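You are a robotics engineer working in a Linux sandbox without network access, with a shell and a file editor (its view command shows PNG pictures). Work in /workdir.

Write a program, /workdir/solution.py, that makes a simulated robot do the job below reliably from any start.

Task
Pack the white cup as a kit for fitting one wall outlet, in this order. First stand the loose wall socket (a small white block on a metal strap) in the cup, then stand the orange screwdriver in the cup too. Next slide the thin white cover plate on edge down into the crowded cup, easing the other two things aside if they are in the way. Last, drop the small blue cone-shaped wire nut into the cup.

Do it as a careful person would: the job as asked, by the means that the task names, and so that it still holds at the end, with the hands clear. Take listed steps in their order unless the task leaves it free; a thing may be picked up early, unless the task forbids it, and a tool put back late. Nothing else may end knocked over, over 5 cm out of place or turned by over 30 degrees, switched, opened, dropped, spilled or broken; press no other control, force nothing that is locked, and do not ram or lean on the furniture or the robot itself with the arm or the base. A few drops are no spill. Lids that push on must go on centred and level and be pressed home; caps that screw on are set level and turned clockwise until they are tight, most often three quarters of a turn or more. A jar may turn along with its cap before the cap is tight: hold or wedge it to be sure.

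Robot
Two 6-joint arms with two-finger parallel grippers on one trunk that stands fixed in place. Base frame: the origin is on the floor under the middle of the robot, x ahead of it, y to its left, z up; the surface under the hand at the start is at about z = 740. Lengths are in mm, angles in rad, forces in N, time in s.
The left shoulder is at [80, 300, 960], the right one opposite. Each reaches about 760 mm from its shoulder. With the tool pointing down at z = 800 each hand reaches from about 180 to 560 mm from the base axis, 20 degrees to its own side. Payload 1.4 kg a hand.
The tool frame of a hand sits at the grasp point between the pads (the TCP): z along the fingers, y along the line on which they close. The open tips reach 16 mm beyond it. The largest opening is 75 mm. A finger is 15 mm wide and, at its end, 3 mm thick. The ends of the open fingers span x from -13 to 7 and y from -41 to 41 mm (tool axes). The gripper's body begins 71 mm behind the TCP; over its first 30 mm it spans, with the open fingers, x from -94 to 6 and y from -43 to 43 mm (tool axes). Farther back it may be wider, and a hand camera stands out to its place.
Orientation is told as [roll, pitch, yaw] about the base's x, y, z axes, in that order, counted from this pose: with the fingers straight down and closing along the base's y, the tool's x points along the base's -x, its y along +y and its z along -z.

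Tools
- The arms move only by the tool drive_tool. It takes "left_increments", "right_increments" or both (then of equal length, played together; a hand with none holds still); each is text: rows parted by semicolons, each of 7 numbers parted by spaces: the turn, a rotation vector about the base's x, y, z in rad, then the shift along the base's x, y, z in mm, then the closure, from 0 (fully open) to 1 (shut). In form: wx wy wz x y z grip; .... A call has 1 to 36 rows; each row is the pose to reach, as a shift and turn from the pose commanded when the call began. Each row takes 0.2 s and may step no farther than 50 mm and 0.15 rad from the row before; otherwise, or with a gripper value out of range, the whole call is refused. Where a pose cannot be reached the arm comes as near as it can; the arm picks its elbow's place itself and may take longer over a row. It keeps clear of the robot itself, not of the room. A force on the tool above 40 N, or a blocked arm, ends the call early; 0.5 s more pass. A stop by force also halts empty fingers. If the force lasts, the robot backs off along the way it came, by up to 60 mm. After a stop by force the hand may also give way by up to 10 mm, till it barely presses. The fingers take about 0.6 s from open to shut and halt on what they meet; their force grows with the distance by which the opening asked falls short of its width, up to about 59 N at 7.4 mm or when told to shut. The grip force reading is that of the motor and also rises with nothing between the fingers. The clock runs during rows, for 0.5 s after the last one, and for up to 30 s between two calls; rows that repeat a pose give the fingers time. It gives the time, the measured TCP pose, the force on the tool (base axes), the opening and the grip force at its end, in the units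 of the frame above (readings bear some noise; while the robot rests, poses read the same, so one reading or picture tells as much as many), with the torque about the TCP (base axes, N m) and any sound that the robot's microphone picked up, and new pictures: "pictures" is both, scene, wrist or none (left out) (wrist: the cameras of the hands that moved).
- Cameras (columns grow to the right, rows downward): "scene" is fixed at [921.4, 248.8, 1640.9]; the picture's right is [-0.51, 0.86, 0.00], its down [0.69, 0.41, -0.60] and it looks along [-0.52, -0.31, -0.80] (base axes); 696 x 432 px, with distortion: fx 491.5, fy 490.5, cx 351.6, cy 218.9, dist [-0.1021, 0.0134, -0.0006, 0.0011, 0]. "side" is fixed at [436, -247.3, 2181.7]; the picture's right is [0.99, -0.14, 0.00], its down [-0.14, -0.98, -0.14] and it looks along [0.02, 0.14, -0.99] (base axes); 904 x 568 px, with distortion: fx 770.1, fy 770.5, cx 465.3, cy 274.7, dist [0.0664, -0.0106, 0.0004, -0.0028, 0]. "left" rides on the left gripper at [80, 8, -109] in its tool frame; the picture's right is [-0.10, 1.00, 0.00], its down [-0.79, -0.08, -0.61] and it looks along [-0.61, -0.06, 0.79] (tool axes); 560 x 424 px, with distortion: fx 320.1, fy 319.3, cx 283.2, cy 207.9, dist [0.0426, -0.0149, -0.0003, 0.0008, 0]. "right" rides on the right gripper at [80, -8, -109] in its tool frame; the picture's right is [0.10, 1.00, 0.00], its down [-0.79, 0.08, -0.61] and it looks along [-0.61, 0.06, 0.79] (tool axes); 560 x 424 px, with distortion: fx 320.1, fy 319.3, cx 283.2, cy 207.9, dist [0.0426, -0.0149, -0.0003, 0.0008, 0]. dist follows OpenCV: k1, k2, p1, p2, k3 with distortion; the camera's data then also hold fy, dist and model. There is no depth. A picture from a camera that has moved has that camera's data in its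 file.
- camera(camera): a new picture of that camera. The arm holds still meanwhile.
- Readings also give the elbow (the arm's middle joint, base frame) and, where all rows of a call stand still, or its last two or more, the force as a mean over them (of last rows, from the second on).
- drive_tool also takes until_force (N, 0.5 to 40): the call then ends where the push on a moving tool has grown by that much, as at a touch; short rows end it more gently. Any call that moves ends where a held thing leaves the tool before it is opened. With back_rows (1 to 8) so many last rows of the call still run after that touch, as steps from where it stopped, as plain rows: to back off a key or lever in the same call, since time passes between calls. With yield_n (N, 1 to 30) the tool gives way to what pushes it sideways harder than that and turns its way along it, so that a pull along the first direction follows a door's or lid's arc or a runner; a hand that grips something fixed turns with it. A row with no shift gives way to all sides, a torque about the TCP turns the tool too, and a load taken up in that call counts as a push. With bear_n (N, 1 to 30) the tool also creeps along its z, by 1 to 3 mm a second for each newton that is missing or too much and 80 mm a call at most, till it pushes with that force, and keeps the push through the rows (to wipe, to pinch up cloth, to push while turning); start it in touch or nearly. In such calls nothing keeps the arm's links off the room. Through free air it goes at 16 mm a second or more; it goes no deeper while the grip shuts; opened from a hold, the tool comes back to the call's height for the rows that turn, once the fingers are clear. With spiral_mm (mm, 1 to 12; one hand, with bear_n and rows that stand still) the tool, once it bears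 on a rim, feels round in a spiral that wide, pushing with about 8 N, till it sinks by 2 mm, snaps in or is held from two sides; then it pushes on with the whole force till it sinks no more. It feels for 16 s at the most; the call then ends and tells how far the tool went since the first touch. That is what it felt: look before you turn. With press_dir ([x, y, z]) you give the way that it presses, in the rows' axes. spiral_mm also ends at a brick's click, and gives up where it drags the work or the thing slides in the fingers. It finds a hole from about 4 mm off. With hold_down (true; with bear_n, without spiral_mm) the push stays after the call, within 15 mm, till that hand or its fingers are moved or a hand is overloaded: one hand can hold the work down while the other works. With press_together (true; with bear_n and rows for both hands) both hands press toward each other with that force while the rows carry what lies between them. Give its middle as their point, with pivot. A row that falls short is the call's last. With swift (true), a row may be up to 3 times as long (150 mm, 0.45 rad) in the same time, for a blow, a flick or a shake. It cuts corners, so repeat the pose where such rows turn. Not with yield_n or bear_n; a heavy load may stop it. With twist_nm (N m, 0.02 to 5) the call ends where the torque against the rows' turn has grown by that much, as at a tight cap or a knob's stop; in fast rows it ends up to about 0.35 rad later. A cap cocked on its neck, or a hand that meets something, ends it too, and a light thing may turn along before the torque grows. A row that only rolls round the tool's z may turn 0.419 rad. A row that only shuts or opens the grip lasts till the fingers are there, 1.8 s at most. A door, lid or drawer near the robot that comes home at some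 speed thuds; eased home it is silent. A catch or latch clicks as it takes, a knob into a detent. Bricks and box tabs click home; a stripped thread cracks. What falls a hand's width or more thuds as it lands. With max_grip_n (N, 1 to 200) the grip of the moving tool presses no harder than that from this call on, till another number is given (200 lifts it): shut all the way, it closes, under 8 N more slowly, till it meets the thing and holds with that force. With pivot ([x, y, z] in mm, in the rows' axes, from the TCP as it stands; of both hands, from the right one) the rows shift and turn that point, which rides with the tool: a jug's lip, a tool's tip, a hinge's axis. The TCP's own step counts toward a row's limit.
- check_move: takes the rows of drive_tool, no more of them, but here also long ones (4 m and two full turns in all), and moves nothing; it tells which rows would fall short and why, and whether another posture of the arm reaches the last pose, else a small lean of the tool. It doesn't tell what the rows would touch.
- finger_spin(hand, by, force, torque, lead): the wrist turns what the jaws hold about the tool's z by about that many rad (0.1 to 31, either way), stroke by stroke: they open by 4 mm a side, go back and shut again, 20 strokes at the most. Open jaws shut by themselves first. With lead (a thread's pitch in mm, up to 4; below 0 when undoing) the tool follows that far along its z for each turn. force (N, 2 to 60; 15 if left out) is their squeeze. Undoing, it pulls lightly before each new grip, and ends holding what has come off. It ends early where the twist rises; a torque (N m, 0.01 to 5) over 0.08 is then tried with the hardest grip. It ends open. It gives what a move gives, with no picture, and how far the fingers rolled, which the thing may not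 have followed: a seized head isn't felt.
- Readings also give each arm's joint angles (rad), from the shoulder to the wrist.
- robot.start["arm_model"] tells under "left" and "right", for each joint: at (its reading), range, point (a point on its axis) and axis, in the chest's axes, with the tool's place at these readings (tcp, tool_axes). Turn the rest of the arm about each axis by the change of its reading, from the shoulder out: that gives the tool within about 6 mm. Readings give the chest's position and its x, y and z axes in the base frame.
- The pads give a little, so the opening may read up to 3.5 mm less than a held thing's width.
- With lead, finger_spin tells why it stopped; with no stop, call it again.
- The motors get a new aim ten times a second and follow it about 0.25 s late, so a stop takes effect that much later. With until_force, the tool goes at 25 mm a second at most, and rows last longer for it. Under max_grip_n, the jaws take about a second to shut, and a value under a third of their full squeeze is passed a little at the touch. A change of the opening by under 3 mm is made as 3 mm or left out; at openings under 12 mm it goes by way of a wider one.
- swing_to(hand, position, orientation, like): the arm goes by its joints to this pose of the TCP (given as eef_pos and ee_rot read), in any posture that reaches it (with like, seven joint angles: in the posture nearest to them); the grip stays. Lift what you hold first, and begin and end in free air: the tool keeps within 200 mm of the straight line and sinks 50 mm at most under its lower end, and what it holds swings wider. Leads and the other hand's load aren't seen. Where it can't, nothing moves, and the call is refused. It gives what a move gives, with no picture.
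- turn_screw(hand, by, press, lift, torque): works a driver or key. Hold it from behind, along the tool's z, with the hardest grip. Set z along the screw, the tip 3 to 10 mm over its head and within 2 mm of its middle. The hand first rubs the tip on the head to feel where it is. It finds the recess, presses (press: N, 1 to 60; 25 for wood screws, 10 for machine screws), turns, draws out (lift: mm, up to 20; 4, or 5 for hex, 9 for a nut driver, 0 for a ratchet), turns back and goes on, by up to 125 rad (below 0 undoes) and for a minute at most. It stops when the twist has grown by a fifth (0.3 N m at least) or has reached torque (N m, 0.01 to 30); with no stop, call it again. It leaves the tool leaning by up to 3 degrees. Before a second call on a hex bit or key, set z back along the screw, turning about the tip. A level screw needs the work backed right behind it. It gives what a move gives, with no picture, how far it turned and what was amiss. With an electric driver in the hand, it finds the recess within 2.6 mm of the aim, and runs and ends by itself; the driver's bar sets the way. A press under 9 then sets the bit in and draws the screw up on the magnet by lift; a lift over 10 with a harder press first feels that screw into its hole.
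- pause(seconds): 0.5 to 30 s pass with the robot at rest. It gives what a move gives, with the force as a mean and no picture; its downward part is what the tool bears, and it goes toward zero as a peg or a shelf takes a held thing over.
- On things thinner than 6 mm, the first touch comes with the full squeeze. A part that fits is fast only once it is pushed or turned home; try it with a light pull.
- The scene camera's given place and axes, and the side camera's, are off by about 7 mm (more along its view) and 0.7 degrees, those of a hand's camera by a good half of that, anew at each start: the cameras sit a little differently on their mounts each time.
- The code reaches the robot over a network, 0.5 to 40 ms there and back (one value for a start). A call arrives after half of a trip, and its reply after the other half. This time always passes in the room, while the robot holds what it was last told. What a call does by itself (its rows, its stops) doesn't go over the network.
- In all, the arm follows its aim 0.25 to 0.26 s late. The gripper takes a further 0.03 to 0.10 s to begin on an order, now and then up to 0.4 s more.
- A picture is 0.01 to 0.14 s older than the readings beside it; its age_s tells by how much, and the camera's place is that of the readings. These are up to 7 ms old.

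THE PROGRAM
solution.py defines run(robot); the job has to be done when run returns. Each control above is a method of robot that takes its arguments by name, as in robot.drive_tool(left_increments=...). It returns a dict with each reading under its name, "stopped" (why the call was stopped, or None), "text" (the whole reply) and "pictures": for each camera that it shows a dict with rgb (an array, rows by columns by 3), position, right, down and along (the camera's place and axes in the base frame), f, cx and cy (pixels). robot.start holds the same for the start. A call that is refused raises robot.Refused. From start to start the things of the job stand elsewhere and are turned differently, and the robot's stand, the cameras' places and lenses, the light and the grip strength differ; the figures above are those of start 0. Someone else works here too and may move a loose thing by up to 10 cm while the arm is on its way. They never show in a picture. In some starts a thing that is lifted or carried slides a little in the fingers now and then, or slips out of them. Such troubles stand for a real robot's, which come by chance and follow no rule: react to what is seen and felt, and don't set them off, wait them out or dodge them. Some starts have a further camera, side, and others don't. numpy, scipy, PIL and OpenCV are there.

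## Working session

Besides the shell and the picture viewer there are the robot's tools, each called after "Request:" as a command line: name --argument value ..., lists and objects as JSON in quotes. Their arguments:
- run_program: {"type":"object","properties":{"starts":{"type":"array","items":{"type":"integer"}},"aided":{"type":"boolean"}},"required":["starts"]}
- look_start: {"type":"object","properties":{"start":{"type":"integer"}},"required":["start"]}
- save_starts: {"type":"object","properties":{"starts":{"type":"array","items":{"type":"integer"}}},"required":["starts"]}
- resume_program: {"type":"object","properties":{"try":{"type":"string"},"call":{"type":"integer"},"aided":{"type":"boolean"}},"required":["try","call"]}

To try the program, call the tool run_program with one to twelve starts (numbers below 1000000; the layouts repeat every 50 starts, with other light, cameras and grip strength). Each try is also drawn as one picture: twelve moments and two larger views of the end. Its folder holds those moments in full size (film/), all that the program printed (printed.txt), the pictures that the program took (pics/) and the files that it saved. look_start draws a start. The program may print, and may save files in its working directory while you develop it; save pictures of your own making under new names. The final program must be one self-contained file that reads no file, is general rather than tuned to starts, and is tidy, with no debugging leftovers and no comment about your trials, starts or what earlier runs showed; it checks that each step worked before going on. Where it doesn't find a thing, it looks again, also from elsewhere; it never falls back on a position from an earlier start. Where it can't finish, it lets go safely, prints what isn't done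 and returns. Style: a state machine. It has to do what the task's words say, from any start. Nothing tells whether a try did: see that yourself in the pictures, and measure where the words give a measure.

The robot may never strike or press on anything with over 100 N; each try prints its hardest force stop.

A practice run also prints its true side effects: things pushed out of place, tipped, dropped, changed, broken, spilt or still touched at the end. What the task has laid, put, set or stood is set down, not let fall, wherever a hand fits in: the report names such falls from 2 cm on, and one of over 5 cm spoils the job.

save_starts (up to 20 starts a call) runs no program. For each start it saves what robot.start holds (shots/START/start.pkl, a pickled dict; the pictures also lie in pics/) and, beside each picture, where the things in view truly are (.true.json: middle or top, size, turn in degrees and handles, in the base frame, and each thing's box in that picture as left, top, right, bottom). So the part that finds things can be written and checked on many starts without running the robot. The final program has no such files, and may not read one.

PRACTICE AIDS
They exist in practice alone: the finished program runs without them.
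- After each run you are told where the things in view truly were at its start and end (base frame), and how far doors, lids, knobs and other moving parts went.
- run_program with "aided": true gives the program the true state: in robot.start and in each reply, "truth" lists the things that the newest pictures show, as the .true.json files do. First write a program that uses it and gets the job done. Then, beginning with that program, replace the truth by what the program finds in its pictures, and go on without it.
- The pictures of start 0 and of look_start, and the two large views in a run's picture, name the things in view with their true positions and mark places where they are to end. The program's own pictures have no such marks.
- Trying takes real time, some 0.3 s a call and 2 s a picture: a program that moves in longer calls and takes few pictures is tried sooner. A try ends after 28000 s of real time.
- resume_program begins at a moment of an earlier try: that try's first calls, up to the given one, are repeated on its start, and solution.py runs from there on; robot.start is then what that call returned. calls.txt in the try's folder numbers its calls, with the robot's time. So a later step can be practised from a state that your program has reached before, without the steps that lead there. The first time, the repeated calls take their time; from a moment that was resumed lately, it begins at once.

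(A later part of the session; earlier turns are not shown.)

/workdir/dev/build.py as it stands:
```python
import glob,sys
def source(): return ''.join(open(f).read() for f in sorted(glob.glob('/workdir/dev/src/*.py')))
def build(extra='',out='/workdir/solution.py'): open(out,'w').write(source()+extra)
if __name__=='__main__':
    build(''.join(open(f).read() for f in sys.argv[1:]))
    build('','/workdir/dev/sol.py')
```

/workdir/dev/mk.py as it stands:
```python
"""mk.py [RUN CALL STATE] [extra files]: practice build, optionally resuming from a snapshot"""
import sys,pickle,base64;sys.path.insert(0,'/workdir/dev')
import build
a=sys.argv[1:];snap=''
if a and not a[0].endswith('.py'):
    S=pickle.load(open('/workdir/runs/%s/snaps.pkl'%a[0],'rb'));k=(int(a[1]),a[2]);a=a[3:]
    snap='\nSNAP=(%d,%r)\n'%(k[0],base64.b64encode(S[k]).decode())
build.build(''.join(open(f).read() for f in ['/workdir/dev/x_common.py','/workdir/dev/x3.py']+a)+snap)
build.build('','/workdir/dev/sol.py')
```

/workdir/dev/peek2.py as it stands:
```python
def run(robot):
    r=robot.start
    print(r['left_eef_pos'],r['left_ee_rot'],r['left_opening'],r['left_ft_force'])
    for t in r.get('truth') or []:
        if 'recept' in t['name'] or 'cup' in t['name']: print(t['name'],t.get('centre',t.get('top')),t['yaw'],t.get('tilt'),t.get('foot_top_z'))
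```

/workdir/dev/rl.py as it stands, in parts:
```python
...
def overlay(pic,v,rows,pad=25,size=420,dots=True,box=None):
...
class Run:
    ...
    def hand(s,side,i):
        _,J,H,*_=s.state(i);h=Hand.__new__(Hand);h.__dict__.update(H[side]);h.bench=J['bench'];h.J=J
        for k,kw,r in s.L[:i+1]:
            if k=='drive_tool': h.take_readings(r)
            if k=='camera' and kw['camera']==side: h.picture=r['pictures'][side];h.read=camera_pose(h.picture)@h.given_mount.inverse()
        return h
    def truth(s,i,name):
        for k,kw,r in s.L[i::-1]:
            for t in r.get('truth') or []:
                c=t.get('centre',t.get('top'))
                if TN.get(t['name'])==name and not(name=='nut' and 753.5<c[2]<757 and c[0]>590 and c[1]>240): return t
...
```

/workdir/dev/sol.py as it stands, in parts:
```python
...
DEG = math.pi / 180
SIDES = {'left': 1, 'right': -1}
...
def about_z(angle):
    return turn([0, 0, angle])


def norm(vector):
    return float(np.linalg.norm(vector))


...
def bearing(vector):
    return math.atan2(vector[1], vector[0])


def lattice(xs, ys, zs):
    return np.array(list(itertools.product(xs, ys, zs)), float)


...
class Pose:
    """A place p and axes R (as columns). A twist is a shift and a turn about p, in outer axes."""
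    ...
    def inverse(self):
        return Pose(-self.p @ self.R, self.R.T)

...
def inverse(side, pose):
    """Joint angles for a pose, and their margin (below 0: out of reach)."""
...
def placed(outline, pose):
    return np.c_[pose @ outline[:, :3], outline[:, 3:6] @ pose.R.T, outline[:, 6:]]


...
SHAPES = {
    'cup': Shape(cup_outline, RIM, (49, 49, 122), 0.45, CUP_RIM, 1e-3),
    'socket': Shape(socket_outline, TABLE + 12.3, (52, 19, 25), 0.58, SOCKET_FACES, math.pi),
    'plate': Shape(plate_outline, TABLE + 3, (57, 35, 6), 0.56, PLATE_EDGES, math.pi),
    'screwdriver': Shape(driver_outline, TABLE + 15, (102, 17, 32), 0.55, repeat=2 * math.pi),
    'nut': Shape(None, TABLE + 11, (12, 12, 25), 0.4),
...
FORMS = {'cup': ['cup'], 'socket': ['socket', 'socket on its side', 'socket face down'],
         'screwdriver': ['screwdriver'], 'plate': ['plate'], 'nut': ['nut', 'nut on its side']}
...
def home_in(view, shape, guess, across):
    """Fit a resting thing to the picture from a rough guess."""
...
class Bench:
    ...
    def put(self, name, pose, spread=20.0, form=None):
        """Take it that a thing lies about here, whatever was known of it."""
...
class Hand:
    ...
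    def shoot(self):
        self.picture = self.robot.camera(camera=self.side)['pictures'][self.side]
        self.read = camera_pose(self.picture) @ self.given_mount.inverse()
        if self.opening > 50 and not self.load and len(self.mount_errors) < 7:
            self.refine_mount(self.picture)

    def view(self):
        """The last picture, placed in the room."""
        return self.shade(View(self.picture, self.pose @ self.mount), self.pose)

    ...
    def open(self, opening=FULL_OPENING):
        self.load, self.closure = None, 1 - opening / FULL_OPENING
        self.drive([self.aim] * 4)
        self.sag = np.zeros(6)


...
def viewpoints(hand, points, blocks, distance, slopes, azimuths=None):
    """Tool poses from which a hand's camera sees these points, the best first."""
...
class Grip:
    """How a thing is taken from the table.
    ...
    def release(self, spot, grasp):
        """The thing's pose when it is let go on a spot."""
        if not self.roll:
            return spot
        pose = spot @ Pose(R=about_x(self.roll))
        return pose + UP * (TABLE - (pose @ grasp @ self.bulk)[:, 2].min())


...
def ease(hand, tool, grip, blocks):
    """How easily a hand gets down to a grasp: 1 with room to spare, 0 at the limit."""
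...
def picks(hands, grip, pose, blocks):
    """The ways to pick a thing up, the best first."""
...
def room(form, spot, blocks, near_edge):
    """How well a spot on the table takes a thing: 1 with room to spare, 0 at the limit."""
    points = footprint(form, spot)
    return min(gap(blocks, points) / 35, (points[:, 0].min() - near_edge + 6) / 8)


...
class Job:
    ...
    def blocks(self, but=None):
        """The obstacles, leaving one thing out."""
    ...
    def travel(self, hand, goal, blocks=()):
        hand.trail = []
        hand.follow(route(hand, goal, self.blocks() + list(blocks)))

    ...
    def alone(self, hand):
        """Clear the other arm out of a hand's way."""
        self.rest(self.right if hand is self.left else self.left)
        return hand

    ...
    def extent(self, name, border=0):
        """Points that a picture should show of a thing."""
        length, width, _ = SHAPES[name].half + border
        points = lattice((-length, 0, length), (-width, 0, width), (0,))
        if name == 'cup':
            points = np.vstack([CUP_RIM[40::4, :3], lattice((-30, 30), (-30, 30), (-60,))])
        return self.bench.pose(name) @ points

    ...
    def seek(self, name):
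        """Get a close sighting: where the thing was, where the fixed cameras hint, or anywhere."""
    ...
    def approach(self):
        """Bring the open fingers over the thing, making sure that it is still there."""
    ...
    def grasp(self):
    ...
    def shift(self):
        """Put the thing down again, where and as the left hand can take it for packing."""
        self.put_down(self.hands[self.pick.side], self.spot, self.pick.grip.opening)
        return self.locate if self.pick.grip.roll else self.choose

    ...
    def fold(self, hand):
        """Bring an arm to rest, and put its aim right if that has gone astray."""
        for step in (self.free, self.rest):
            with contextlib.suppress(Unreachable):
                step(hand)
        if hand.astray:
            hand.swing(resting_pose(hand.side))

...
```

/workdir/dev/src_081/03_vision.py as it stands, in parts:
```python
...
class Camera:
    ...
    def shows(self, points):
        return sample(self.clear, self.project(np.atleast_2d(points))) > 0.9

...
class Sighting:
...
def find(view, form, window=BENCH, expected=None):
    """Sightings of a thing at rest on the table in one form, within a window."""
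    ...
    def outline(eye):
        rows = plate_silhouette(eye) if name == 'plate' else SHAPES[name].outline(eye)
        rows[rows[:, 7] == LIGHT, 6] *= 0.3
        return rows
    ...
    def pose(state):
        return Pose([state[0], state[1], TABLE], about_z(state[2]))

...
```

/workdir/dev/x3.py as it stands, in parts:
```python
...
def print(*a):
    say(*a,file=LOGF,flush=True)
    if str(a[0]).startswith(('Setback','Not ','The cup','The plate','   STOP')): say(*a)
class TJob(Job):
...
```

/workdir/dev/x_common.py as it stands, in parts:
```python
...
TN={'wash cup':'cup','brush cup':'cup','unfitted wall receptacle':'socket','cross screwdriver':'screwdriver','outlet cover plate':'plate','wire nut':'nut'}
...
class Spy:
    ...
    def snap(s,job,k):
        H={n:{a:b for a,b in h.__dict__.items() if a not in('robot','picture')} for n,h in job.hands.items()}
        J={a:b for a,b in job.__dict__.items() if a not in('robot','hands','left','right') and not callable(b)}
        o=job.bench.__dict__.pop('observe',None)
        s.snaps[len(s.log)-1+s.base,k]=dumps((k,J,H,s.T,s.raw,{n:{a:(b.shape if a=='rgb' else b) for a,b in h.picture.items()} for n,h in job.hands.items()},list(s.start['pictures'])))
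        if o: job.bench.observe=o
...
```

Request:
run_program --starts '[8,16,21]' --aided true

```text
start 8: the program ran to its end; ended at 138 s after 64 calls; force stops 0; side effects: none; picture: runs/082_start8/film.png
truly, at the start (base frame, mm): unfitted wall receptacle middle [512.0, 386.0, 752.0], turned -175.0 degrees; wash cup top [591.0, 68.0, 744.0], turned -147.0 degrees; cross screwdriver middle [401.0, -158.0, 755.0], turned 107.0 degrees; outlet cover plate middle [445.0, 66.0, 743.0], turned 117.0 degrees; wire nut middle [586.0, 206.0, 752.0], turned -25.0 degrees; pendulum lock middle [589.0, -390.0, 787.0], turned to -0.0 degrees (shut 0.0, open 44.0); laser level switch middle [624.0, -389.0, 841.0], turned to -0.0 degrees (shut 0.0, open 44.0); laser level middle [630.0, -400.0, 787.0], turned -75.0 degrees; flagging tape middle [510.0, -79.0, 755.0], turned -90.0 degrees; stud finder middle [470.0, -580.0, 756.0], turned 70.0 degrees; electrical box middle [630.0, -580.0, 775.0], turned -40.0 degrees; brush cup middle [591.0, 68.0, 795.0], turned -147.0 degrees; nine-volt battery middle [700.0, 550.0, 748.0], turned -77.0 degrees
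truly, at the end (base frame, mm): unfitted wall receptacle middle [580.0, 468.0, 752.0], turned -99.0 degrees; wash cup top [591.0, 68.0, 744.0], turned -147.0 degrees; cross screwdriver middle [401.0, -158.0, 755.0], turned 107.0 degrees; outlet cover plate middle [445.0, 66.0, 743.0], turned 117.0 degrees; wire nut middle [586.0, 206.0, 752.0], turned -25.0 degrees; pendulum lock middle [589.0, -390.0, 787.0], turned to -0.0 degrees (shut 0.0, open 44.0); laser level switch middle [624.0, -389.0, 841.0], turned to -0.0 degrees (shut 0.0, open 44.0); stud finder middle [470.0, -580.0, 756.0], turned 70.0 degrees; stud finder switch middle [455.0, -620.0, 778.0], turned to -0.0 degrees (shut 0.0, open 44.0); laser level middle [630.0, -400.0, 787.0], turned -75.0 degrees; flagging tape middle [510.0, -79.0, 755.0], turned -90.0 degrees
truly, parts that move: pendulum lock turns from 0 (shut) to 44 (open) degrees: -0 at the start, -0 to -0 on the way, -0 at the end; laser level switch turns from 0 (shut) to 44 (open) degrees: -0 at the start, -0 to -0 on the way, -0 at the end; voltage pen switch turns from 0 (shut) to 44 (open) degrees: -0 at the start, -0 to -0 on the way, -0 at the end; battery cover turns from 0 (shut) to 110 (open) degrees: -0 at the start, -0 to -0 on the way, -0 at the end; detector test button slides from 0 (shut) to 3 (open) mm: -0 at the start, -0 to -0 on the way, -0 at the end; stud finder switch turns from 0 (shut) to 44 (open) degrees: -0 at the start, -0 to -0 on the way, -0 at the end
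   STOP 17 stopped in row 5 (left hand): the held thing left the tool; the commanded pose is now the measured one
Setback: the socket slipped out of the left hand
Setback: the fingers did not close on the socket as they should
   STOP 58 stopped in row 5 (left hand): the held thing left the tool; the commanded pose is now the measured one
Setback: the socket slipped out of the left hand
The cup is packed.

start 16: the program ran to its end; ended at 645 s after 242 calls; force stops 0; side effects: none; picture: runs/082_start16/film.png
truly, at the start (base frame, mm): unfitted wall receptacle middle [424.0, 437.0, 752.0], turned -28.0 degrees; wash cup top [602.0, 354.0, 744.0], turned -77.0 degrees; cross screwdriver middle [507.0, -173.0, 755.0], turned -83.0 degrees; outlet cover plate middle [451.0, 280.0, 743.0], turned -10.0 degrees; wire nut middle [502.0, 403.0, 752.0], turned -130.0 degrees; pendulum lock middle [589.0, -340.0, 787.0], turned to -0.0 degrees (shut 0.0, open 44.0); laser level switch middle [624.0, -339.0, 841.0], turned to -0.0 degrees (shut 0.0, open 44.0); laser level middle [630.0, -350.0, 787.0], turned -75.0 degrees; stud finder middle [470.0, -530.0, 756.0], turned 70.0 degrees; stud finder switch middle [455.0, -570.0, 778.0], turned to -0.0 degrees (shut 0.0, open 44.0); electrical box middle [630.0, -530.0, 775.0], turned -40.0 degrees; flagging tape middle [510.0, 57.0, 755.0], turned -90.0 degrees
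truly, at the end (base frame, mm): unfitted wall receptacle middle [438.0, 429.0, 756.0], turned 164.0 degrees; wash cup top [602.0, 354.0, 744.0], turned -77.0 degrees; cross screwdriver middle [507.0, -173.0, 755.0], turned -83.0 degrees; outlet cover plate middle [451.0, 280.0, 743.0], turned -10.0 degrees; wire nut middle [502.0, 403.0, 752.0], turned -130.0 degrees; stud finder switch middle [455.0, -570.0, 778.0], turned to -0.0 degrees (shut 0.0, open 44.0); stud finder middle [470.0, -530.0, 756.0], turned 70.0 degrees; pendulum lock middle [589.0, -340.0, 787.0], turned to -0.0 degrees (shut 0.0, open 44.0); laser level switch middle [624.0, -339.0, 841.0], turned to -0.0 degrees (shut 0.0, open 44.0); brush cup middle [602.0, 354.0, 795.0], turned -77.0 degrees; laser level middle [630.0, -350.0, 787.0], turned -75.0 degrees; electrical box middle [630.0, -530.0, 775.0], turned -40.0 degrees; flagging tape middle [510.0, 57.0, 755.0], turned -90.0 degrees
truly, parts that move: pendulum lock turns from 0 (shut) to 44 (open) degrees: -0 at the start, -0 to -0 on the way, -0 at the end; laser level switch turns from 0 (shut) to 44 (open) degrees: -0 at the start, -0 to -0 on the way, -0 at the end; stud finder switch turns from 0 (shut) to 44 (open) degrees: -0 at the start, -0 to -0 on the way, -0 at the end; battery cover turns from 0 (shut) to 110 (open) degrees: -0 at the start, -0 to -0 on the way, -0 at the end; voltage pen switch turns from 0 (shut) to 44 (open) degrees: -0 at the start, -0 to -0 on the way, -0 at the end
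Setback: the fingers did not close on the socket as they should
Setback: the fingers did not close on the socket as they should
Setback: the socket was not found
Setback: the socket was not found
Setback: the socket was not found
Setback: the socket was not found
Not seen to be packed: socket, screwdriver, plate, nut

start 21: the program ran to its end; ended at 881 s after 482 calls; force stops 0; side effects: none; picture: runs/082_start21/film.png
truly, at the start (base frame, mm): unfitted wall receptacle middle [400.0, 292.0, 752.0], turned 1.0 degrees; wash cup top [578.0, -8.0, 744.0], turned -100.0 degrees; cross screwdriver middle [356.0, -317.0, 755.0], turned -23.0 degrees; outlet cover plate middle [382.0, 40.0, 743.0], turned -46.0 degrees; wire nut middle [284.0, 181.0, 752.0], turned -169.0 degrees; laser level switch middle [524.0, -389.0, 841.0], turned to -0.0 degrees (shut 0.0, open 44.0); pendulum lock middle [489.0, -390.0, 787.0], turned to -0.0 degrees (shut 0.0, open 44.0); laser level middle [530.0, -400.0, 787.0], turned -75.0 degrees; flagging tape middle [453.0, -140.0, 755.0], turned -90.0 degrees; wire nut middle [604.0, 374.0, 755.0], turned -97.0 degrees; wire nut middle [632.0, 342.0, 755.0], turned -87.0 degrees; wire nut middle [660.0, 311.0, 755.0], turned -171.0 degrees; wire nut middle [604.0, 469.0, 755.0], turned -180.0 degrees; wire nut middle [632.0, 438.0, 755.0], turned -175.0 degrees; parts tray middle [660.0, 390.0, 754.0], turned -90.0 degrees; stud finder middle [370.0, -580.0, 756.0], turned 70.0 degrees
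truly, at the end (base frame, mm): unfitted wall receptacle middle [335.0, 329.0, 752.0], turned 119.0 degrees; wash cup top [578.0, -8.0, 744.0], turned -100.0 degrees; cross screwdriver middle [356.0, -317.0, 755.0], turned -23.0 degrees; outlet cover plate middle [382.0, 40.0, 743.0], turned -46.0 degrees; wire nut middle [284.0, 181.0, 752.0], turned -169.0 degrees; laser level switch middle [524.0, -389.0, 841.0], turned to -0.0 degrees (shut 0.0, open 44.0); pendulum lock middle [489.0, -390.0, 787.0], turned to -0.0 degrees (shut 0.0, open 44.0); laser level middle [530.0, -400.0, 787.0], turned -75.0 degrees; stud finder middle [370.0, -580.0, 756.0], turned 70.0 degrees; stud finder switch middle [355.0, -620.0, 778.0], turned to -0.0 degrees (shut 0.0, open 44.0); flagging tape middle [453.0, -140.0, 755.0], turned -90.0 degrees; wire nut middle [604.0, 374.0, 755.0], turned -97.0 degrees; electrical box middle [530.0, -580.0, 775.0], turned -40.0 degrees; wire nut middle [604.0, 469.0, 755.0], turned -180.0 degrees; wire nut middle [632.0, 342.0, 755.0], turned -87.0 degrees; wire nut middle [632.0, 438.0, 755.0], turned -175.0 degrees
truly, parts that move: laser level switch turns from 0 (shut) to 44 (open) degrees: -0 at the start, -0 to -0 on the way, -0 at the end; pendulum lock turns from 0 (shut) to 44 (open) degrees: -0 at the start, -0 to -0 on the way, -0 at the end; stud finder switch turns from 0 (shut) to 44 (open) degrees: -0 at the start, -0 to -0 on the way, -0 at the end; voltage pen switch turns from 0 (shut) to 44 (open) degrees: -0 at the start, -0 to -0 on the way, -0 at the end; print button slides from 0 (shut) to 3 (open) mm: -0 at the start, -0 to -0 on the way, -0 at the end
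   STOP 19 stopped in row 5 (left hand): the held thing left the tool; the commanded pose is now the measured one
Setback: the socket slipped out of the left hand
   STOP 34 stopped in row 5 (left hand): the held thing left the tool; the commanded pose is now the measured one
Setback: the socket slipped out of the left hand
   STOP 426 stopped in row 3 (left hand): the arm was blocked (hand on something outside); the commanded pose is now the measured one
Setback: the left arm was stopped: stopped in row 3 (left hand): the arm was blocked (hand on something outside); the commanded pose is now the measured one
   STOP 440 stopped in row 4 (left hand): the held thing left the tool; the commanded pose is now the measured one
Setback: the socket slipped out of the left hand
Setback: the fingers did not close on the socket as they should
The cup test done
The cup is packed.
```

```bash
cd /workdir; cp dev/final_072.py solution.py; for s in 8 16; do echo == $s; grep -E "FORCED|choose |gripped|at grasp|shifted|Setback|MISS|see socket" runs/082_start$s/trace.txt | grep -v "s choose" | cut -c1-120 | head -42; done
```

```text
== 8
      #11 see socket 0.79/1.00  pre [-17.6   0.2  -2. ] err [-1.2  2.5]
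      #11 choose 0.97 ('left', array([-24.,   0.,  13.]), 90) [516.1 400.  767.3]
      FORCED socket True
      #15 at grasp off [ 0.1 -0.4 -0.1] z 0.1 [-1.5, -0.8, 2.8]
      #16 gripped 32.6 30.1
Setback: the socket slipped out of the left hand
      #22 see socket 0.85/1.00  pre [ 7.5 32.1  0.4] err [-0.9  1.2]
      #22 choose 0.91 ('left', array([-21.,   0.,  14.]), 100) [541.1 430.  767.6]
      FORCED socket True
      #29 at grasp off [-3.  -2.2 -2.5] z 3.0 [0.6, 0.0, 2.4]
      #30 gripped 0.0 25.4
Setback: the fingers did not close on the socket as they should
      #35 see socket 0.86/1.00  pre [24.1 94.5  0.6] err [-3.7  3.6]
      #35 choose 0.61 ('left', array([-19.,   0.,  14.]), 110) [541.1 430.  768.5]
      FORCED socket True
      #39 at grasp off [ 0.8  0.8 -0.5] z 0.2 [-3.5, -1.0, 1.6]
      #40 gripped 32.9 29.9
      #47 shifted off [1.6 3.7 0.7] z -3.9 [-0.2, 0.1, 0.2]
      #51 see socket 0.82/1.00  pre [11.9 13.5 -1.8] err [-3.8  0.9]
      #51 choose 0.97 ('left', array([-24.,   0.,  13.]), 90) [541.1 430.  767.3]
      FORCED socket True
      #55 at grasp off [-1.4 -0.6 -1.2] z 1.2 [0.0, 0.8, 1.1]
      #56 gripped 32.9 29.9
Setback: the socket slipped out of the left hand
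      #63 see socket 0.81/1.00  pre [-3.5 17.5 -0.3] err [-0.6 -1.2]
      #63 choose 0.00 None None
      FORCED socket True
== 16
      #11 see socket 0.83/1.00  pre [-3.5 -0.6 -4.4] err [-3.8  3.2]
      #11 choose 0.94 ('left', array([-27.,   0.,  15.]), 80) [424.4 430.  771.2]
      FORCED socket True
      #22 at grasp off [ 2.1 -0.2 -2.2] z 2.5 [-3.5, -2.1, 1.0]
      #23 gripped 32.4 30.4
      #29 shifted off [0.  3.  1.7] z -3.4 [-1.4, 0.1, -0.2]
      #33 see socket 0.84/1.00  pre [27.8 -1.  -0. ] err [-5.7  2.2]
      #33 choose 0.88 ('left', array([-27.,   0.,  15.]), 80) [424.4 430.  771.2]
      FORCED socket True
      #40 at grasp off [ 2.  -0.1 -1.4] z 1.7 [-3.3, -2.0, 2.5]
      #41 gripped 32.9 30.8
      #47 shifted off [ 0.3 -0.1  0.6] z -0.0 [-0.4, 0.3, -2.4]
      #51 see socket 0.80/1.00  pre [24.2 -4.5 -1.3] err [-6.1  2.2]
      #51 choose 0.86 ('left', array([-27.,   0.,  15.]), 80) [424.4 430.  771.2]
      FORCED socket True
      #59 at grasp off [-0.3  1.5  2.2] z -2.2 [-3.7, -2.4, 0.8]
      #60 gripped 33.1 30.9
      #66 shifted off [-2.1  3.9  0.8] z -4.0 [-0.5, -1.7, -0.1]
      #70 MISS socket 140 ['0.46 socket on its side', '0.31 socket']
      #72 MISS socket 140 ['0.41 socket face down', '0.34 socket']
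      #77 MISS socket 140 ['0.47 socket on its side', '0.46 socket on its side']
      #79 MISS socket 140 ['0.54 socket', '0.41 socket on its side']
      #81 MISS socket 140 ['0.47 socket', '0.46 socket face down']
      #83 MISS socket 140 ['0.51 socket face down', '0.44 socket']
      #85 MISS socket 140 ['0.33 socket on its side', '0.38 socket']
      #87 see socket on its side 0.58/1.00  pre [-11.5   3.2 -28.6] err [ -21.5 -207.5]
      #87 choose 0.60 ('left', array([34.,  0., 12.]), 130) [409.3 100.  761.9]
      FORCED socket on its side False
      #95 at grasp off [1.2 0.7 1. ] z -1.5 [-1.4, -0.6, 3.3]
      #96 gripped 0.0 10.8
Setback: the fingers did not close on the socket as they should
      #101 MISS socket 140 ['0.42 socket', '0.36 socket on its side']
      #103 MISS socket 140 ['0.48 socket on its side', '0.42 socket']
      #108 MISS socket 140 ['0.51 socket face down', '0.51 socket face down']
      #110 MISS socket 140 ['0.45 socket face down', '0.45 socket face down']
      #112 MISS socket 140 ['0.45 socket', '0.43 socket']
      #114 MISS socket 140 ['0.50 socket face down', '0.48 socket face down']
      #116 see socket on its side 0.58/1.00  pre [-14.8  82.1  27.2] err [-107.6   66.4]
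      #116 choose 0.81 ('left', array([-32.,   0.,  13.]), 60) [436.8 130.  761.8]
      FORCED socket on its side False
      #121 at grasp off [-0.2  1.3 -0.8] z 0.8 [1.3, -0.3, 1.9]
      #122 gripped 0.0 17.7
```

```bash
cd /workdir; grep -E "FORCED|choose |gripped|Setback" runs/082_start21/trace.txt | grep -v "s choose" | cut -c1-100 | awk '/choose/{c=$1" "$3" "$4$5$6$7$8$9} /FORCED/{f=$2" "$3" "$4" "$5" "$6} /gripped/{print c,"|",f,"|",$3} /Setback/{print}' | head -50
```

```text
#11 0.97 ('left',array([-24.,0.,13.]),90)[363.5 | socket True    | 32.3
Setback: the socket slipped out of the left hand
#24 0.97 ('left',array([-24.,0.,13.]),90)[363.5 | socket True    | 32.6
Setback: the socket slipped out of the left hand
#39 0.97 ('left',array([-24.,0.,13.]),90)[363.5 | socket True    | 32.3
#59 0.99 ('left',array([-24.,0.,13.]),90)[363.5 | socket True    | 32.3
#75 0.99 ('left',array([-24.,0.,13.]),90)[363.5 | socket True    | 32.3
#90 0.99 ('left',array([-24.,0.,13.]),90)[363.5 | socket True    | 32.3
#107 0.99 ('left',array([-24.,0.,13.]),90)[359. | socket True    | 32.6
#121 0.98 ('left',array([-24.,0.,13.]),90)[359. | socket True    | 32.3
#136 0.98 ('left',array([-24.,0.,13.]),90)[358.9 | socket True    | 32.6
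#156 0.98 ('left',array([-24.,0.,13.]),90)[358.9 | socket True    | 32.6
#172 0.98 ('left',array([-24.,0.,13.]),90)[358.5 | socket True    | 33.0
#187 0.98 ('left',array([-24.,0.,13.]),90)[357.4 | socket True    | 33.0
#204 0.99 ('left',array([-24.,0.,13.]),90)[356.4 | socket True    | 33.0
#221 0.98 ('left',array([-24.,0.,13.]),90)[381. | socket True    | 32.6
#239 0.99 ('left',array([-24.,0.,13.]),90)[379.8 | socket True    | 32.3
#256 0.98 ('left',array([-24.,0.,13.]),90)[379.8 | socket True    | 32.6
#274 0.98 ('left',array([-24.,0.,13.]),90)[379.8 | socket True    | 33.0
#294 0.99 ('left',array([-24.,0.,13.]),90)[379.8 | socket True    | 33.0
#308 0.99 ('left',array([-24.,0.,13.]),90)[379.8 | socket True    | 32.6
#324 0.99 ('left',array([-24.,0.,13.]),90)[379.8 | socket True    | 33.3
#340 0.99 ('left',array([-24.,0.,13.]),90)[379.8 | socket True    | 33.0
#355 0.98 ('left',array([-24.,0.,13.]),90)[379.8 | socket True    | 32.6
#372 0.98 ('left',array([-24.,0.,13.]),90)[379.8 | socket True    | 32.6
#391 0.96 ('left',array([-32.,0.,13.]),60)[329.8 | socket on its side False | 24.5
#408 0.92 ('left',array([-16.,0.,14.]),120)[329.8 | socket face down True  | 32.3
Setback: the left arm was stopped: stopped in row 3 (left hand): the arm was blocked (hand on someth
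#433 0.92 ('left',array([-16.,0.,13.]),120)[326.7 | socket on its side True | 24.5
Setback: the socket slipped out of the left hand
#447 0.94 ('left',array([-32.,0.,13.]),60)[326.7 | socket on its side True | 0.7
Setback: the fingers did not close on the socket as they should
#463 0.94 ('left',array([-34.,0.,12.]),50)[326.7 | socket on its side True | 24.5
```

```bash
cd /workdir; cat > dev/t_side.py <<'E'
exec(open('/workdir/dev/rl.py').read())
R=Run('082_start16');ims=[]
print(R.truth(72,'socket'))
for i in (70,72,77,79):
    h=R.hand('left',i);v=h.view();t=R.truth(i,'socket');c=np.array(t['centre'])
    for form in FORMS['socket'][1:2]:
        f=find(v,form,np.array([c[:2]-30,c[:2]+30]),None)
        print(i,form,[(round(x.score,2),x.pose.p.round(),round(math.degrees(bearing(x.pose.R[:,0])))) for x in f[:3]])
        if f:
            rows=placed(SHAPES[form].outline(f[0].pose.inverse()@v.pose.p),f[0].pose);ims+=[overlay(h.picture,v,rows,size=380)]
ims=[cv2.copyMakeBorder(m,0,380-m.shape[0],0,380-m.shape[1],0) for m in ims]
cv2.imwrite('/tmp/o.png',np.hstack(ims))
E
python3 dev/t_side.py; sed -n 1,434p dev/src/03_vision.py | grep -n "def \|^class "
```

```text
{'name': 'unfitted wall receptacle', 'centre': [438.0, 429.0, 756.0], 'size': [33.0, 104.0, 25.0], 'yaw': 164.0, 'tilt': 90, 'foot_top_z': [740.0, 773.0]}
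70 socket on its side [(np.float64(0.46), array([440., 432., 753.]), 77)]
72 socket on its side [(np.float64(0.39), array([442., 434., 750.]), 78)]
77 socket on its side [(np.float64(0.46), array([437., 431., 758.]), 76), (np.float64(0.38), array([439., 406., 741.]), -85)]
79 socket on its side []
14:def sample(image, pixels):
21:def slopes(plane):
25:def directions(slope, faint=FAINT_SLOPE):
29:def camera_pose(picture):
34:class Camera:
37:    def __init__(self, picture, pose):
45:    def project(self, points):
56:    def ray(self, pixel):
61:    def on_level(self, pixel, height):
65:    def shows(self, points):
68:    def cover(self, points, border=1):
74:    def blind(self, points):
79:class View(Camera):
82:    def __init__(self, picture, pose, faint=FAINT_SLOPE):
93:    def edges(self, outline):
100:    def agreement(self, outline, pixels, normals, field=None):
109:    def field(self, blur):
120:class Sighting:
123:    def __init__(self, pose, covariance, score, share):
128:def outline_at(view, outline, pose):
132:def best_match(view, outline, poses, shifts, blur=1.3, play=math.inf):
147:def slide(view, outline, poses, across, along):
156:def swivel(view, outline, pose, reach):
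166:def fit(view, outline, guess, spread, reaches=(5, 4, 3, 2.5, 2, 2)):
200:def bench_grid(window, height):
205:def pattern_guesses(view, shape, window):
235:def is_dark_block(view, shape, pose):
244:def dark_guesses(view, shape, window):
264:def inside(points, window):
276:def blobs(view, colour, height, window=BENCH):
290:def driver_guesses(view, shape, window):
310:def nut_sightings(view, form, window):
326:def home_in(view, shape, guess, across):
337:def find(view, form, window=BENCH, expected=None):
356:def aloft(name):
358:    def outline(eye):
365:def find_in_fingers(view, name, guess, aside):
376:def find_held(view, name, tool, held):
389:def find_in_cup(view, name):
399:def fit_silhouette(view, pixels, corners, start, yaws):
405:    def pose(state):
408:    def misfit(state):
414:    def descend(state):
424:def find_clutter(view, name):
```

View /tmp/o.png

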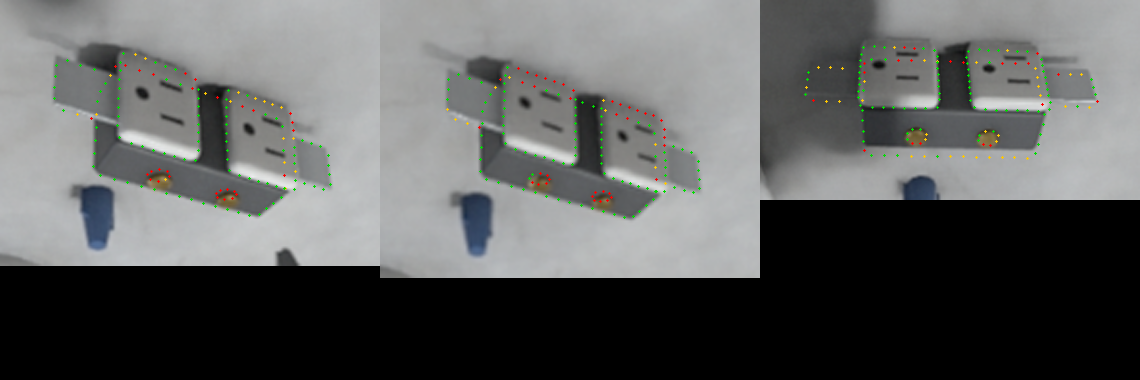

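```bash
cd /workdir; sed -n 76,355p dev/src/03_vision.py
```

```text
        self.clear *= 1 - self.cover(points, 7)


class View(Camera):
    """A picture, as planes of lightness and colour with their slopes."""

    def __init__(self, picture, pose, faint=FAINT_SLOPE):
        super().__init__(picture, pose)
        self.faint = faint
        logs = np.log(cv2.GaussianBlur(picture['rgb'].astype(np.float32), (0, 0), 0.9) + 12)
        red, green, blue = logs.transpose(2, 0, 1)
        self.planes = np.dstack([logs.mean(2), red - blue, green - (red + blue) / 2])
        self.planes -= np.median(self.planes, axis=(0, 1))
        self.slopes = np.dstack([slopes(self.planes[..., LIGHT]),
                                 slopes(cv2.GaussianBlur(self.planes[..., WARMTH], (0, 0), 0.8))])
        self.fields = {}

    def edges(self, outline):
        """Where an outline falls in the picture, and the normals to its left."""
        pixels = self.project(outline[:, :3])
        along = self.project(outline[:, :3] + outline[:, 3:6]) - pixels
        along /= np.linalg.norm(along, axis=1, keepdims=True) + 1e-9
        return pixels, np.c_[along[:, 1], -along[:, 0]]

    def agreement(self, outline, pixels, normals, field=None):
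        """The picture's slope across an outline, with the sign that the outline expects."""
        slope = sample(self.slopes if field is None else field, pixels)
        slope = np.where(outline[:, 7:8] == LIGHT, slope[..., :2], slope[..., 2:])
        across = slope[..., 0] * normals[:, 0] + slope[..., 1] * normals[:, 1]
        along = slope[..., 0] * normals[:, 1] - slope[..., 1] * normals[:, 0]
        sign = outline[:, 6]
        return sign * across + (1 - np.abs(sign)) * (np.abs(across) - np.abs(along))

    def field(self, blur):
        """The slopes, each scaled to nearly unit length unless it is faint."""
        if blur not in self.fields:
            slope = cv2.GaussianBlur(self.slopes, (0, 0), blur) if blur else self.slopes
            faint = self.faint / (1 + blur)
            both = np.dstack([directions(slope[..., :2], faint),
                              directions(slope[..., 2:], 2 * faint)])
            self.fields[blur] = both * self.clear[..., None]
        return self.fields[blur]


class Sighting:
    """A fitted pose, the covariance of its twist, and how well the picture bears it out."""

    def __init__(self, pose, covariance, score, share):
        self.pose, self.covariance, self.score, self.share = pose, covariance, score, share
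        self.form = None


def outline_at(view, outline, pose):
    return placed(outline(pose.inverse() @ view.pose.p), pose)


def best_match(view, outline, poses, shifts, blur=1.3, play=math.inf):
    """Of some poses, each tried with all these shifts, the one that fits best.

    Shifts longer than the play count as less likely.
    """
    scores = []
    for pose in poses:
        rows = outline_at(view, outline, pose)
        pixels = view.project(rows[:, :3] + shifts[:, None])
        agreement = view.agreement(rows, pixels, view.edges(rows)[1], view.field(blur))
        scores.append(agreement @ (0.7 + 0.3 * np.abs(rows[:, 6])) - ((shifts / play) ** 2).sum(1))
    which, where = np.unravel_index(np.argmax(scores), np.shape(scores))
    return poses[which] + shifts[where]


def slide(view, outline, poses, across, along):
    """Of some poses, shifted across and along the line of sight, the one that fits best."""
    sight = poses[0].p - view.pose.p
    steps = max(2, min(10, round(across * view.focal[0] / norm(sight) / 2)))
    axes = [view.pose.R[:, 0] * across, view.pose.R[:, 1] * across, sight / norm(sight) * along]
    grid = np.linspace(-1, 1, 2 * steps + 1)
    return best_match(view, outline, poses, lattice(grid, grid, np.linspace(-1, 1, 7)) @ axes)


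def swivel(view, outline, pose, reach):
    """Turn a pose about the camera, by up to so many pixels, to where it fits best."""
    rows = outline_at(view, outline, pose)
    pixels, normals = view.edges(rows)
    shifts = np.array(list(itertools.product(range(-reach, reach + 1, 2), repeat=2)))
    scores = view.agreement(rows, pixels + shifts[:, None], normals, view.field(2)).sum(1)
    a, b = (view.ray(view.project(pose.p) + shift) for shift in (0, shifts[scores.argmax()]))
    return pose.turned_about(view.pose.p, turn(np.cross(a, b) / norm(a) / norm(b)))


def fit(view, outline, guess, spread, reaches=(5, 4, 3, 2.5, 2, 2)):
    """Draw a pose onto the picture's edges; spread is how far (mm, degrees) it may be off."""
    pose, prior = guess, np.diag((np.array(spread) * [1, 1, 1, DEG, DEG, DEG]) ** -2.0)
    for reach in reaches:
        rows = outline_at(view, outline, pose)
        pixels, normals = view.edges(rows)
        offsets = np.arange(-reach, reach + 0.1, 0.25)
        line = pixels + offsets[:, None, None] * normals
        sideways = normals[:, ::-1] * [1.5, -1.5]
        strength = sum(view.agreement(rows, line + k * sideways, normals) for k in (-1, 0, 1)) / 3
        peaks = np.zeros_like(strength)
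        peaks[1:-1] = strength[1:-1] * ((strength[1:-1] >= strength[2:])
                                        & (strength[1:-1] >= strength[:-2]))
        best = (peaks * np.exp(-0.5 * (offsets / reach) ** 2)[:, None]).argmax(0)
        trust = np.clip(peaks[best, np.arange(len(rows))] / 0.02, 0, 1) * view.shows(rows[:, :3])
        trust *= (0.7 + 0.3 * np.abs(rows[:, 6])) * np.where(rows[:, 7] == LIGHT, 1, 0.7)
        pull = np.stack([((view.project(rows[:, :3] + axis * 0.1) - pixels) * normals).sum(1) * 10
                         for axis in np.eye(3)], 1)
        design = np.c_[pull, np.cross(rows[:, :3] - pose.p, pull)]
        step = np.zeros(6)
        for soft in (reach, reach / 2, 0.7, 0.7):
            weights = trust ** 2 / (1 + ((offsets[best] - design @ step) / soft) ** 2) / 0.7 ** 2
            information = design.T * weights @ design + prior
            step = np.linalg.solve(information, design.T @ (weights * offsets[best])
                                   - prior @ guess.twist_to(pose))
        pose = pose.twisted(step)
    rows = outline_at(view, outline, pose)
    shown = view.shows(rows[:, :3])
    score = view.agreement(rows, *view.edges(rows), view.field(0)).sum() / max(shown.sum(), 20)
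    covariance = np.linalg.inv(information)
    covariance[:3, :3] += np.outer(pose.p - view.pose.p, pose.p - view.pose.p) * SIZE_DOUBT ** 2
    return Sighting(pose, covariance, score, shown.mean())


def bench_grid(window, height):
    xs, ys = (np.arange(window[0][k], window[1][k], CELL) for k in (0, 1))
    return np.dstack([*np.meshgrid(xs, ys), np.full((len(ys), len(xs)), height)])


def pattern_guesses(view, shape, window):
    """Resting poses at which a level pattern best matches the picture, seen from above."""
    height = shape.height + shape.pattern[:, 2].mean()
    margin = shape.half[0] + 10
    grid = bench_grid(window + [[-margin], [margin]], height)
    pixels = view.project(grid)
    clear = cv2.erode(sample(view.clear, pixels), np.ones((3, 3)))
    fineness = view.focal[0] * CELL / max(view.pose.p[2] - height, 60.0)
    light = cv2.GaussianBlur(view.planes[..., LIGHT], (0, 0), max(0.3, fineness / 2))
    field = directions(slopes(cv2.GaussianBlur(sample(light, pixels), (0, 0), 0.7)))
    field = cv2.GaussianBlur(field * clear[..., None], (0, 0), 0.9)
    half = int(margin / CELL)
    best, best_yaw = np.full(clear.shape, -1.0), np.zeros(clear.shape)
    for yaw in np.arange(0, shape.repeat, 7.5 * DEG):
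        rows = placed(shape.pattern, Pose(R=about_z(yaw)))
        kernel = np.zeros((2 * half + 1, 2 * half + 1, 2), np.float32)
        cells = np.round(rows[:, :2] / CELL).astype(int) + half
        np.add.at(kernel, (cells[:, 1], cells[:, 0]), np.c_[-rows[:, 4], rows[:, 3]] * rows[:, 6:7])
        score = sum(cv2.filter2D(field[..., k], -1, kernel[..., k]) for k in (0, 1)) / len(rows)
        best_yaw[score > best] = yaw
        best = np.maximum(best, score)
    best[~inside(grid, window)] = -1
    guesses = []
    for _ in range(GUESSES):
        row, column = np.unravel_index(best.argmax(), best.shape)
        guesses.append(Pose([*grid[row, column, :2], shape.height], about_z(best_yaw[row, column])))
        best[max(0, row - 5):row + 6, max(0, column - 5):column + 6] = -1
    return guesses


def is_dark_block(view, shape, pose):
    """Whether an outline lies on something uncoloured that ends where it does, unlike a groove."""
    planes = sample(view.planes, view.project(pose @ lattice(range(-55, 56, 5), (-6, 6), (4,))))
    rows = outline_at(view, shape.outline, pose)
    ends = rows[(np.abs(rows[:, 3:6] @ pose.R[:, 0]) < 0.7) & (rows[:, 6] != 0)]
    return ((np.abs(planes[:, [WARMTH, GREEN]]) > [0.33, 0.2]).any(1).mean() < 0.07
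            and np.tanh(view.agreement(ends, *view.edges(ends)) / FAINT_NEAR).mean() > 0.4)


def dark_guesses(view, shape, window):
    """Resting poses at which an outline best matches the picture, of those on its dark spots."""
    grid = bench_grid(window, shape.height)[::2, ::2]
    pixels = view.project(grid + UP * 8)
    light = cv2.blur(sample(view.planes, pixels)[..., LIGHT], (3, 3))
    around = cv2.morphologyEx(light, cv2.MORPH_CLOSE, np.ones((15, 15)))
    steep = view.pose.p[2] - shape.height > 0.4 * np.linalg.norm(grid - view.pose.p, axis=-1)
    spots = grid[(light < around - 0.25) & steep & (sample(view.clear, pixels) > 0.9)]
    tiles, found = np.round(spots / 50), []
    for tile in np.unique(tiles, axis=0):
        places = spots[(tiles == tile).all(1)]
        middle = places.mean(0)
        poses = [Pose(middle, about_z(yaw)) for yaw in np.arange(0, shape.repeat, 12 * DEG)]
        blur = max(1, round(2 * view.focal[0] / norm(middle - view.pose.p)))
        guess = best_match(view, shape.outline, poses, places - middle, blur)
        found.append(fit(view, shape.outline, guess, (6, 6, 6, 2, 2, 6), (2 * blur + 2, 3, 2)))
    return [seen.pose for seen in sorted(found, key=lambda seen: -seen.score)
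            if seen.share > 0.65 and is_dark_block(view, shape, seen.pose)][:GUESSES]


def inside(points, window):
    return ((points[..., :2] >= window[0]) & (points[..., :2] <= window[1])).all(-1)


COLOURS = {
    'orange': lambda warmth, green: (warmth > 0.5) & (green > -0.2) & (green < 0.04),
    'blue': lambda warmth, green: (warmth < -0.27) & (green < 0.04),
    'red': lambda warmth, green: (warmth > 0.45) & (green < -0.24),
    'green': lambda warmth, green: green > 0.3,
}


def blobs(view, colour, height, window=BENCH):
    """Patches of a colour, each as its place at this height, its area in mm2 and its pixels."""
    mask = COLOURS[colour](view.planes[..., WARMTH], view.planes[..., GREEN]) & (view.clear > 0)
    mask = cv2.morphologyEx(mask.astype(np.uint8), cv2.MORPH_CLOSE, np.ones((3, 3)))
    count, labels, stats, middles = cv2.connectedComponentsWithStats(mask)
    found = []
    for k in range(1, count):
        place = view.on_level(middles[k], height)
        if stats[k, 4] >= 6 and inside(place, window):
            scale = (place - view.pose.p) @ view.pose.R[:, 2] / view.focal[0]
            found.append((place, stats[k, 4] * scale ** 2, np.argwhere(labels == k)[:, ::-1]))
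    return found


def driver_guesses(view, shape, window):
    """Poses that put the screwdriver's neck on an orange patch and its grip on a dark bar."""
    bar = np.array([[[x, y, 0] for x in range(-68, -20, 6)] for y in (0, 26, -26)], float)
    ranked = []
    for neck, area, _ in blobs(view, 'orange', shape.height + 2, window):
        if 60 < area < 1300:
            poses = [Pose([*neck[:2], shape.height], about_z(yaw))
                     for yaw in np.arange(0, 360, 3) * DEG]
            pixels = view.project(np.array([pose @ bar for pose in poses]))
            light, clear = sample(view.planes, pixels)[..., LIGHT], sample(view.clear, pixels)
            contrast = (light[:, 1:] - light[:, :1]) * clear[:, 1:] * clear[:, :1]
            darkness = np.tanh(2 * contrast).mean((1, 2))
            darkness = sum(np.roll(darkness, k) for k in range(-2, 3))
            for _ in range(2):
                k = darkness.argmax()
                ranked.append((darkness[k], poses[k] @ Pose([8, 0, 0])))
                darkness[np.arange(k - 10, k + 11) % len(poses)] = -9
    return [pose for dark, pose in sorted(ranked, key=lambda item: -item[0])[:5] if dark > 0.5]


def nut_sightings(view, form, window):
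    """Blue patches of the nut's size; from close by, their shape tells whether and how it lies."""
    shape, sightings = SHAPES[form], []
    for place, area, pixels in blobs(view, 'blue', shape.height, window):
        scale = (place - view.pose.p) @ view.pose.R[:, 2] / view.focal[0]
        extent = 4 * math.sqrt(np.linalg.eigvalsh(np.cov(pixels.T))[1]) * scale
        if 70 < area < 650 and extent < 45:
            pose, misfit = fit_silhouette(view, pixels, NUT_BODIES[form], place,
                                          np.arange(0, 360, 90) * DEG if shape.repeat else (0,))
            score = 0.95 - 0.4 * abs(math.log(area / 280)) - 0.5 * misfit * (scale < 1.2)
            covariance = np.diag([scale + 1] * 3 + [1, 1, 0.1 if shape.repeat else 1]) ** 2
            covariance[:3, :3] += np.outer(place - view.pose.p, place - view.pose.p)
            sightings.append(Sighting(Pose(place, pose.R), covariance, score, 1.0))
    return sightings


def home_in(view, shape, guess, across):
    """Fit a resting thing to the picture from a rough guess."""
    along = min(25, max(across, 0.08 * norm(guess.p - view.pose.p)))
    yaws = (0,) if shape.repeat < DEG else (-8, -4, 0, 4, 8)
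    guess = slide(view, shape.outline, [Pose(guess.p, about_z(a * DEG) @ guess.R) for a in yaws],
                  across, along)
    guess = slide(view, shape.outline, [guess], 4, along / 3)
    level = fit(view, shape.outline, guess, (10, 10, 5, 1.5, 1.5, 6), (5, 4, 3))
    return fit(view, shape.outline, level.pose, (15, 15, 15, 5, 5, 5), (3, 2, 2))


def find(view, form, window=BENCH, expected=None):
    """Sightings of a thing at rest on the table in one form, within a window."""
    shape = SHAPES[form]
    if form in NUT_BODIES:
        sightings = nut_sightings(view, form, window)
    else:
        guesser = (driver_guesses if form == 'screwdriver'
                   else dark_guesses if shape.pattern is None else pattern_guesses)
        sightings = [home_in(view, shape, guess, 8) for guess in guesser(view, shape, window)]
        if expected:
            sightings += [home_in(view, shape, expected, 18),
                          home_in(view, shape, swivel(view, shape.outline, expected, 56), 6)]
    for seen in sightings:
        seen.form = form
        if form not in FORMS:
            seen.covariance *= FALLEN_DOUBT
    return [seen for seen in sightings if seen.share > 0.45]
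```

```bash
cd /workdir; cat > dev/mk_fallen.py <<'E'
exec(open('/workdir/dev/rl.py').read())
import glob,os
D=[]
for f in sorted(glob.glob('/workdir/runs/0*/snaps.pkl')):
    run=f.split('/')[-2]
    try: R=Run(run)
    except Exception: continue
    n=0;seen=set()
    for i,(k,kw,r) in enumerate(R.L):
        if k!='camera' or kw['camera'] not in SIDES: continue
        t=[t for t in r.get('truth') or [] if TN.get(t['name'])=='socket']
        if not t or t[0]['centre'][2]>760 or t[0].get('tilt',0)<60: continue
        try: h=R.hand(kw['camera'],i+min(k[0] for k in R.S)*0)
        except Exception as e: continue
        if h.load: continue
        c=np.array(t[0]['centre']);cam=h.pose@h.mount
        v=h.view()
        if v.shows(c+lattice((-25,0,25),(-25,0,25),(0,))).mean()<.8 or norm(c-cam.p)>420: continue
        key=(*c,*(cam.p/25).round())
        if key in seen: continue
        seen.add(key);n+=1
        D.append(dict(run=run,i=i,pic=h.picture,cam=(cam.p,cam.R),clear=v.clear.astype(np.float16),t=t[0]))
    if n: print(run,n,[d['t']['tilt'] for d in D[-n:]])
pickle.dump(D,open('/tmp/fallen.pkl','wb'))
E
python3 dev/mk_fallen.py 2>&1 | cut -c1-200; sed -n 1,13p dev/src/03_vision.py
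```

```text
026_start35 4 [90, 90, 90, 90]
031_start31 14 [180, 180, 180, 180, 180, 180, 180, 180, 180, 180, 180, 180, 180, 180]
038_start3017 2 [90, 90]
082_start16 12 [90, 90, 90, 90, 90, 90, 90, 90, 90, 90, 90, 90]
082_start21 4 [90, 180, 90, 90]


# -------------------------------------------------------------------------------------- vision

BENCH = np.array([[200.0, -520.0], [800.0, 700.0]])
CELL = 2.0
FAINT_SLOPE = 0.012
FAINT_NEAR = 0.04       # seen from close by, mere shading is as steep as this
SIZE_DOUBT = 0.006
FALLEN_DOUBT = 6        # what has fallen over is fitted less exactly, and may not lie level
GUESSES = 4
```

```bash
cd /workdir; cat > dev/x_fallen.py <<'E'

def collect(s):
    spy=s.robot;rng=np.random.default_rng(int(spy.start['left_eef_pos'][0]*1000));h=s.alone(s.left);s.setbacks=1
    def shots(n):
        V=list(itertools.islice(viewpoints(h,s.extent('socket',35),s.blocks(),225,(40,50,60,72,85)),150));tried=[]
        for pose in V:
            if all(norm(pose.p-o.p)>60 for o in tried):
                h.closure=0.0;s.travel(h,pose);h.shoot();spy.snap(s,'shot');tried.append(pose)
                if len(tried)==n: break
    def refind():
        t=spy.raw['socket'];c=np.array(t['centre']);form={0:'socket',90:'socket on its side',180:'socket face down'}[int(round(t['tilt']/90))*90]
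        v=h.view();C=[home_in(v,SHAPES[form],Pose([*c[:2],SHAPES[form].height],about_z((t['yaw']+a)*DEG)),10) for a in(90,-90)]
        b=max(C,key=lambda x:x.score);s.bench.put('socket',b.pose,3.0,form);say(form,c,'%.2f'%b.score,end=' | ');return form
    s.seek('socket');form='socket';count={}
    for k in range(9):
        count[form]=count.get(form,0)+1
        if count.get('socket face down',0)>2: break
        if form=='socket': g=Grip(form,[-24],[90,80,100,110],tips=9,opening=50,width=34,force=35,roll=rng.choice([-1,1])*93)
        elif form=='socket on its side': g=Grip(form,[-24],[90,80,100,110,120],tips=12,opening=42,width=23,force=35,turns=(0,180),roll=1e-3 if count[form]<4 else -62)
        else: g=Grip(form,[-24],[90,80,100,110,120],tips=9,opening=50,width=34,force=35,roll=1e-3)
        bl=s.blocks(but='socket');P=picks([h],g,s.bench.pose('socket'),bl)[:6];ok=None
        for _ in range(600):
            if not P: break
            p=P[rng.integers(len(P))];spot=Pose([rng.uniform(s.near_edge+50,s.near_edge+200),rng.uniform(150,480),SHAPES[form].height],about_z(rng.uniform(0,6.28)))
            end=g.release(spot,p.grasp) if abs(g.roll)>.1 else spot
            if room('socket',spot,bl,s.near_edge)>.9 and ease(h,end@p.grasp,g,bl)>.6: ok=p,end;break
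        if not ok: break
        s.pick,s.spot=ok
        try: s.approach();s.grasp();s.shift()
        except Trouble as e: say('T',end=' ');s.fold(h)
        shots(1);refind();shots(4);form=refind()
    s.todo=[]
TJob.locate=collect
E
python3 dev/mk.py dev/x_fallen.py
```

```text
(no output)
```

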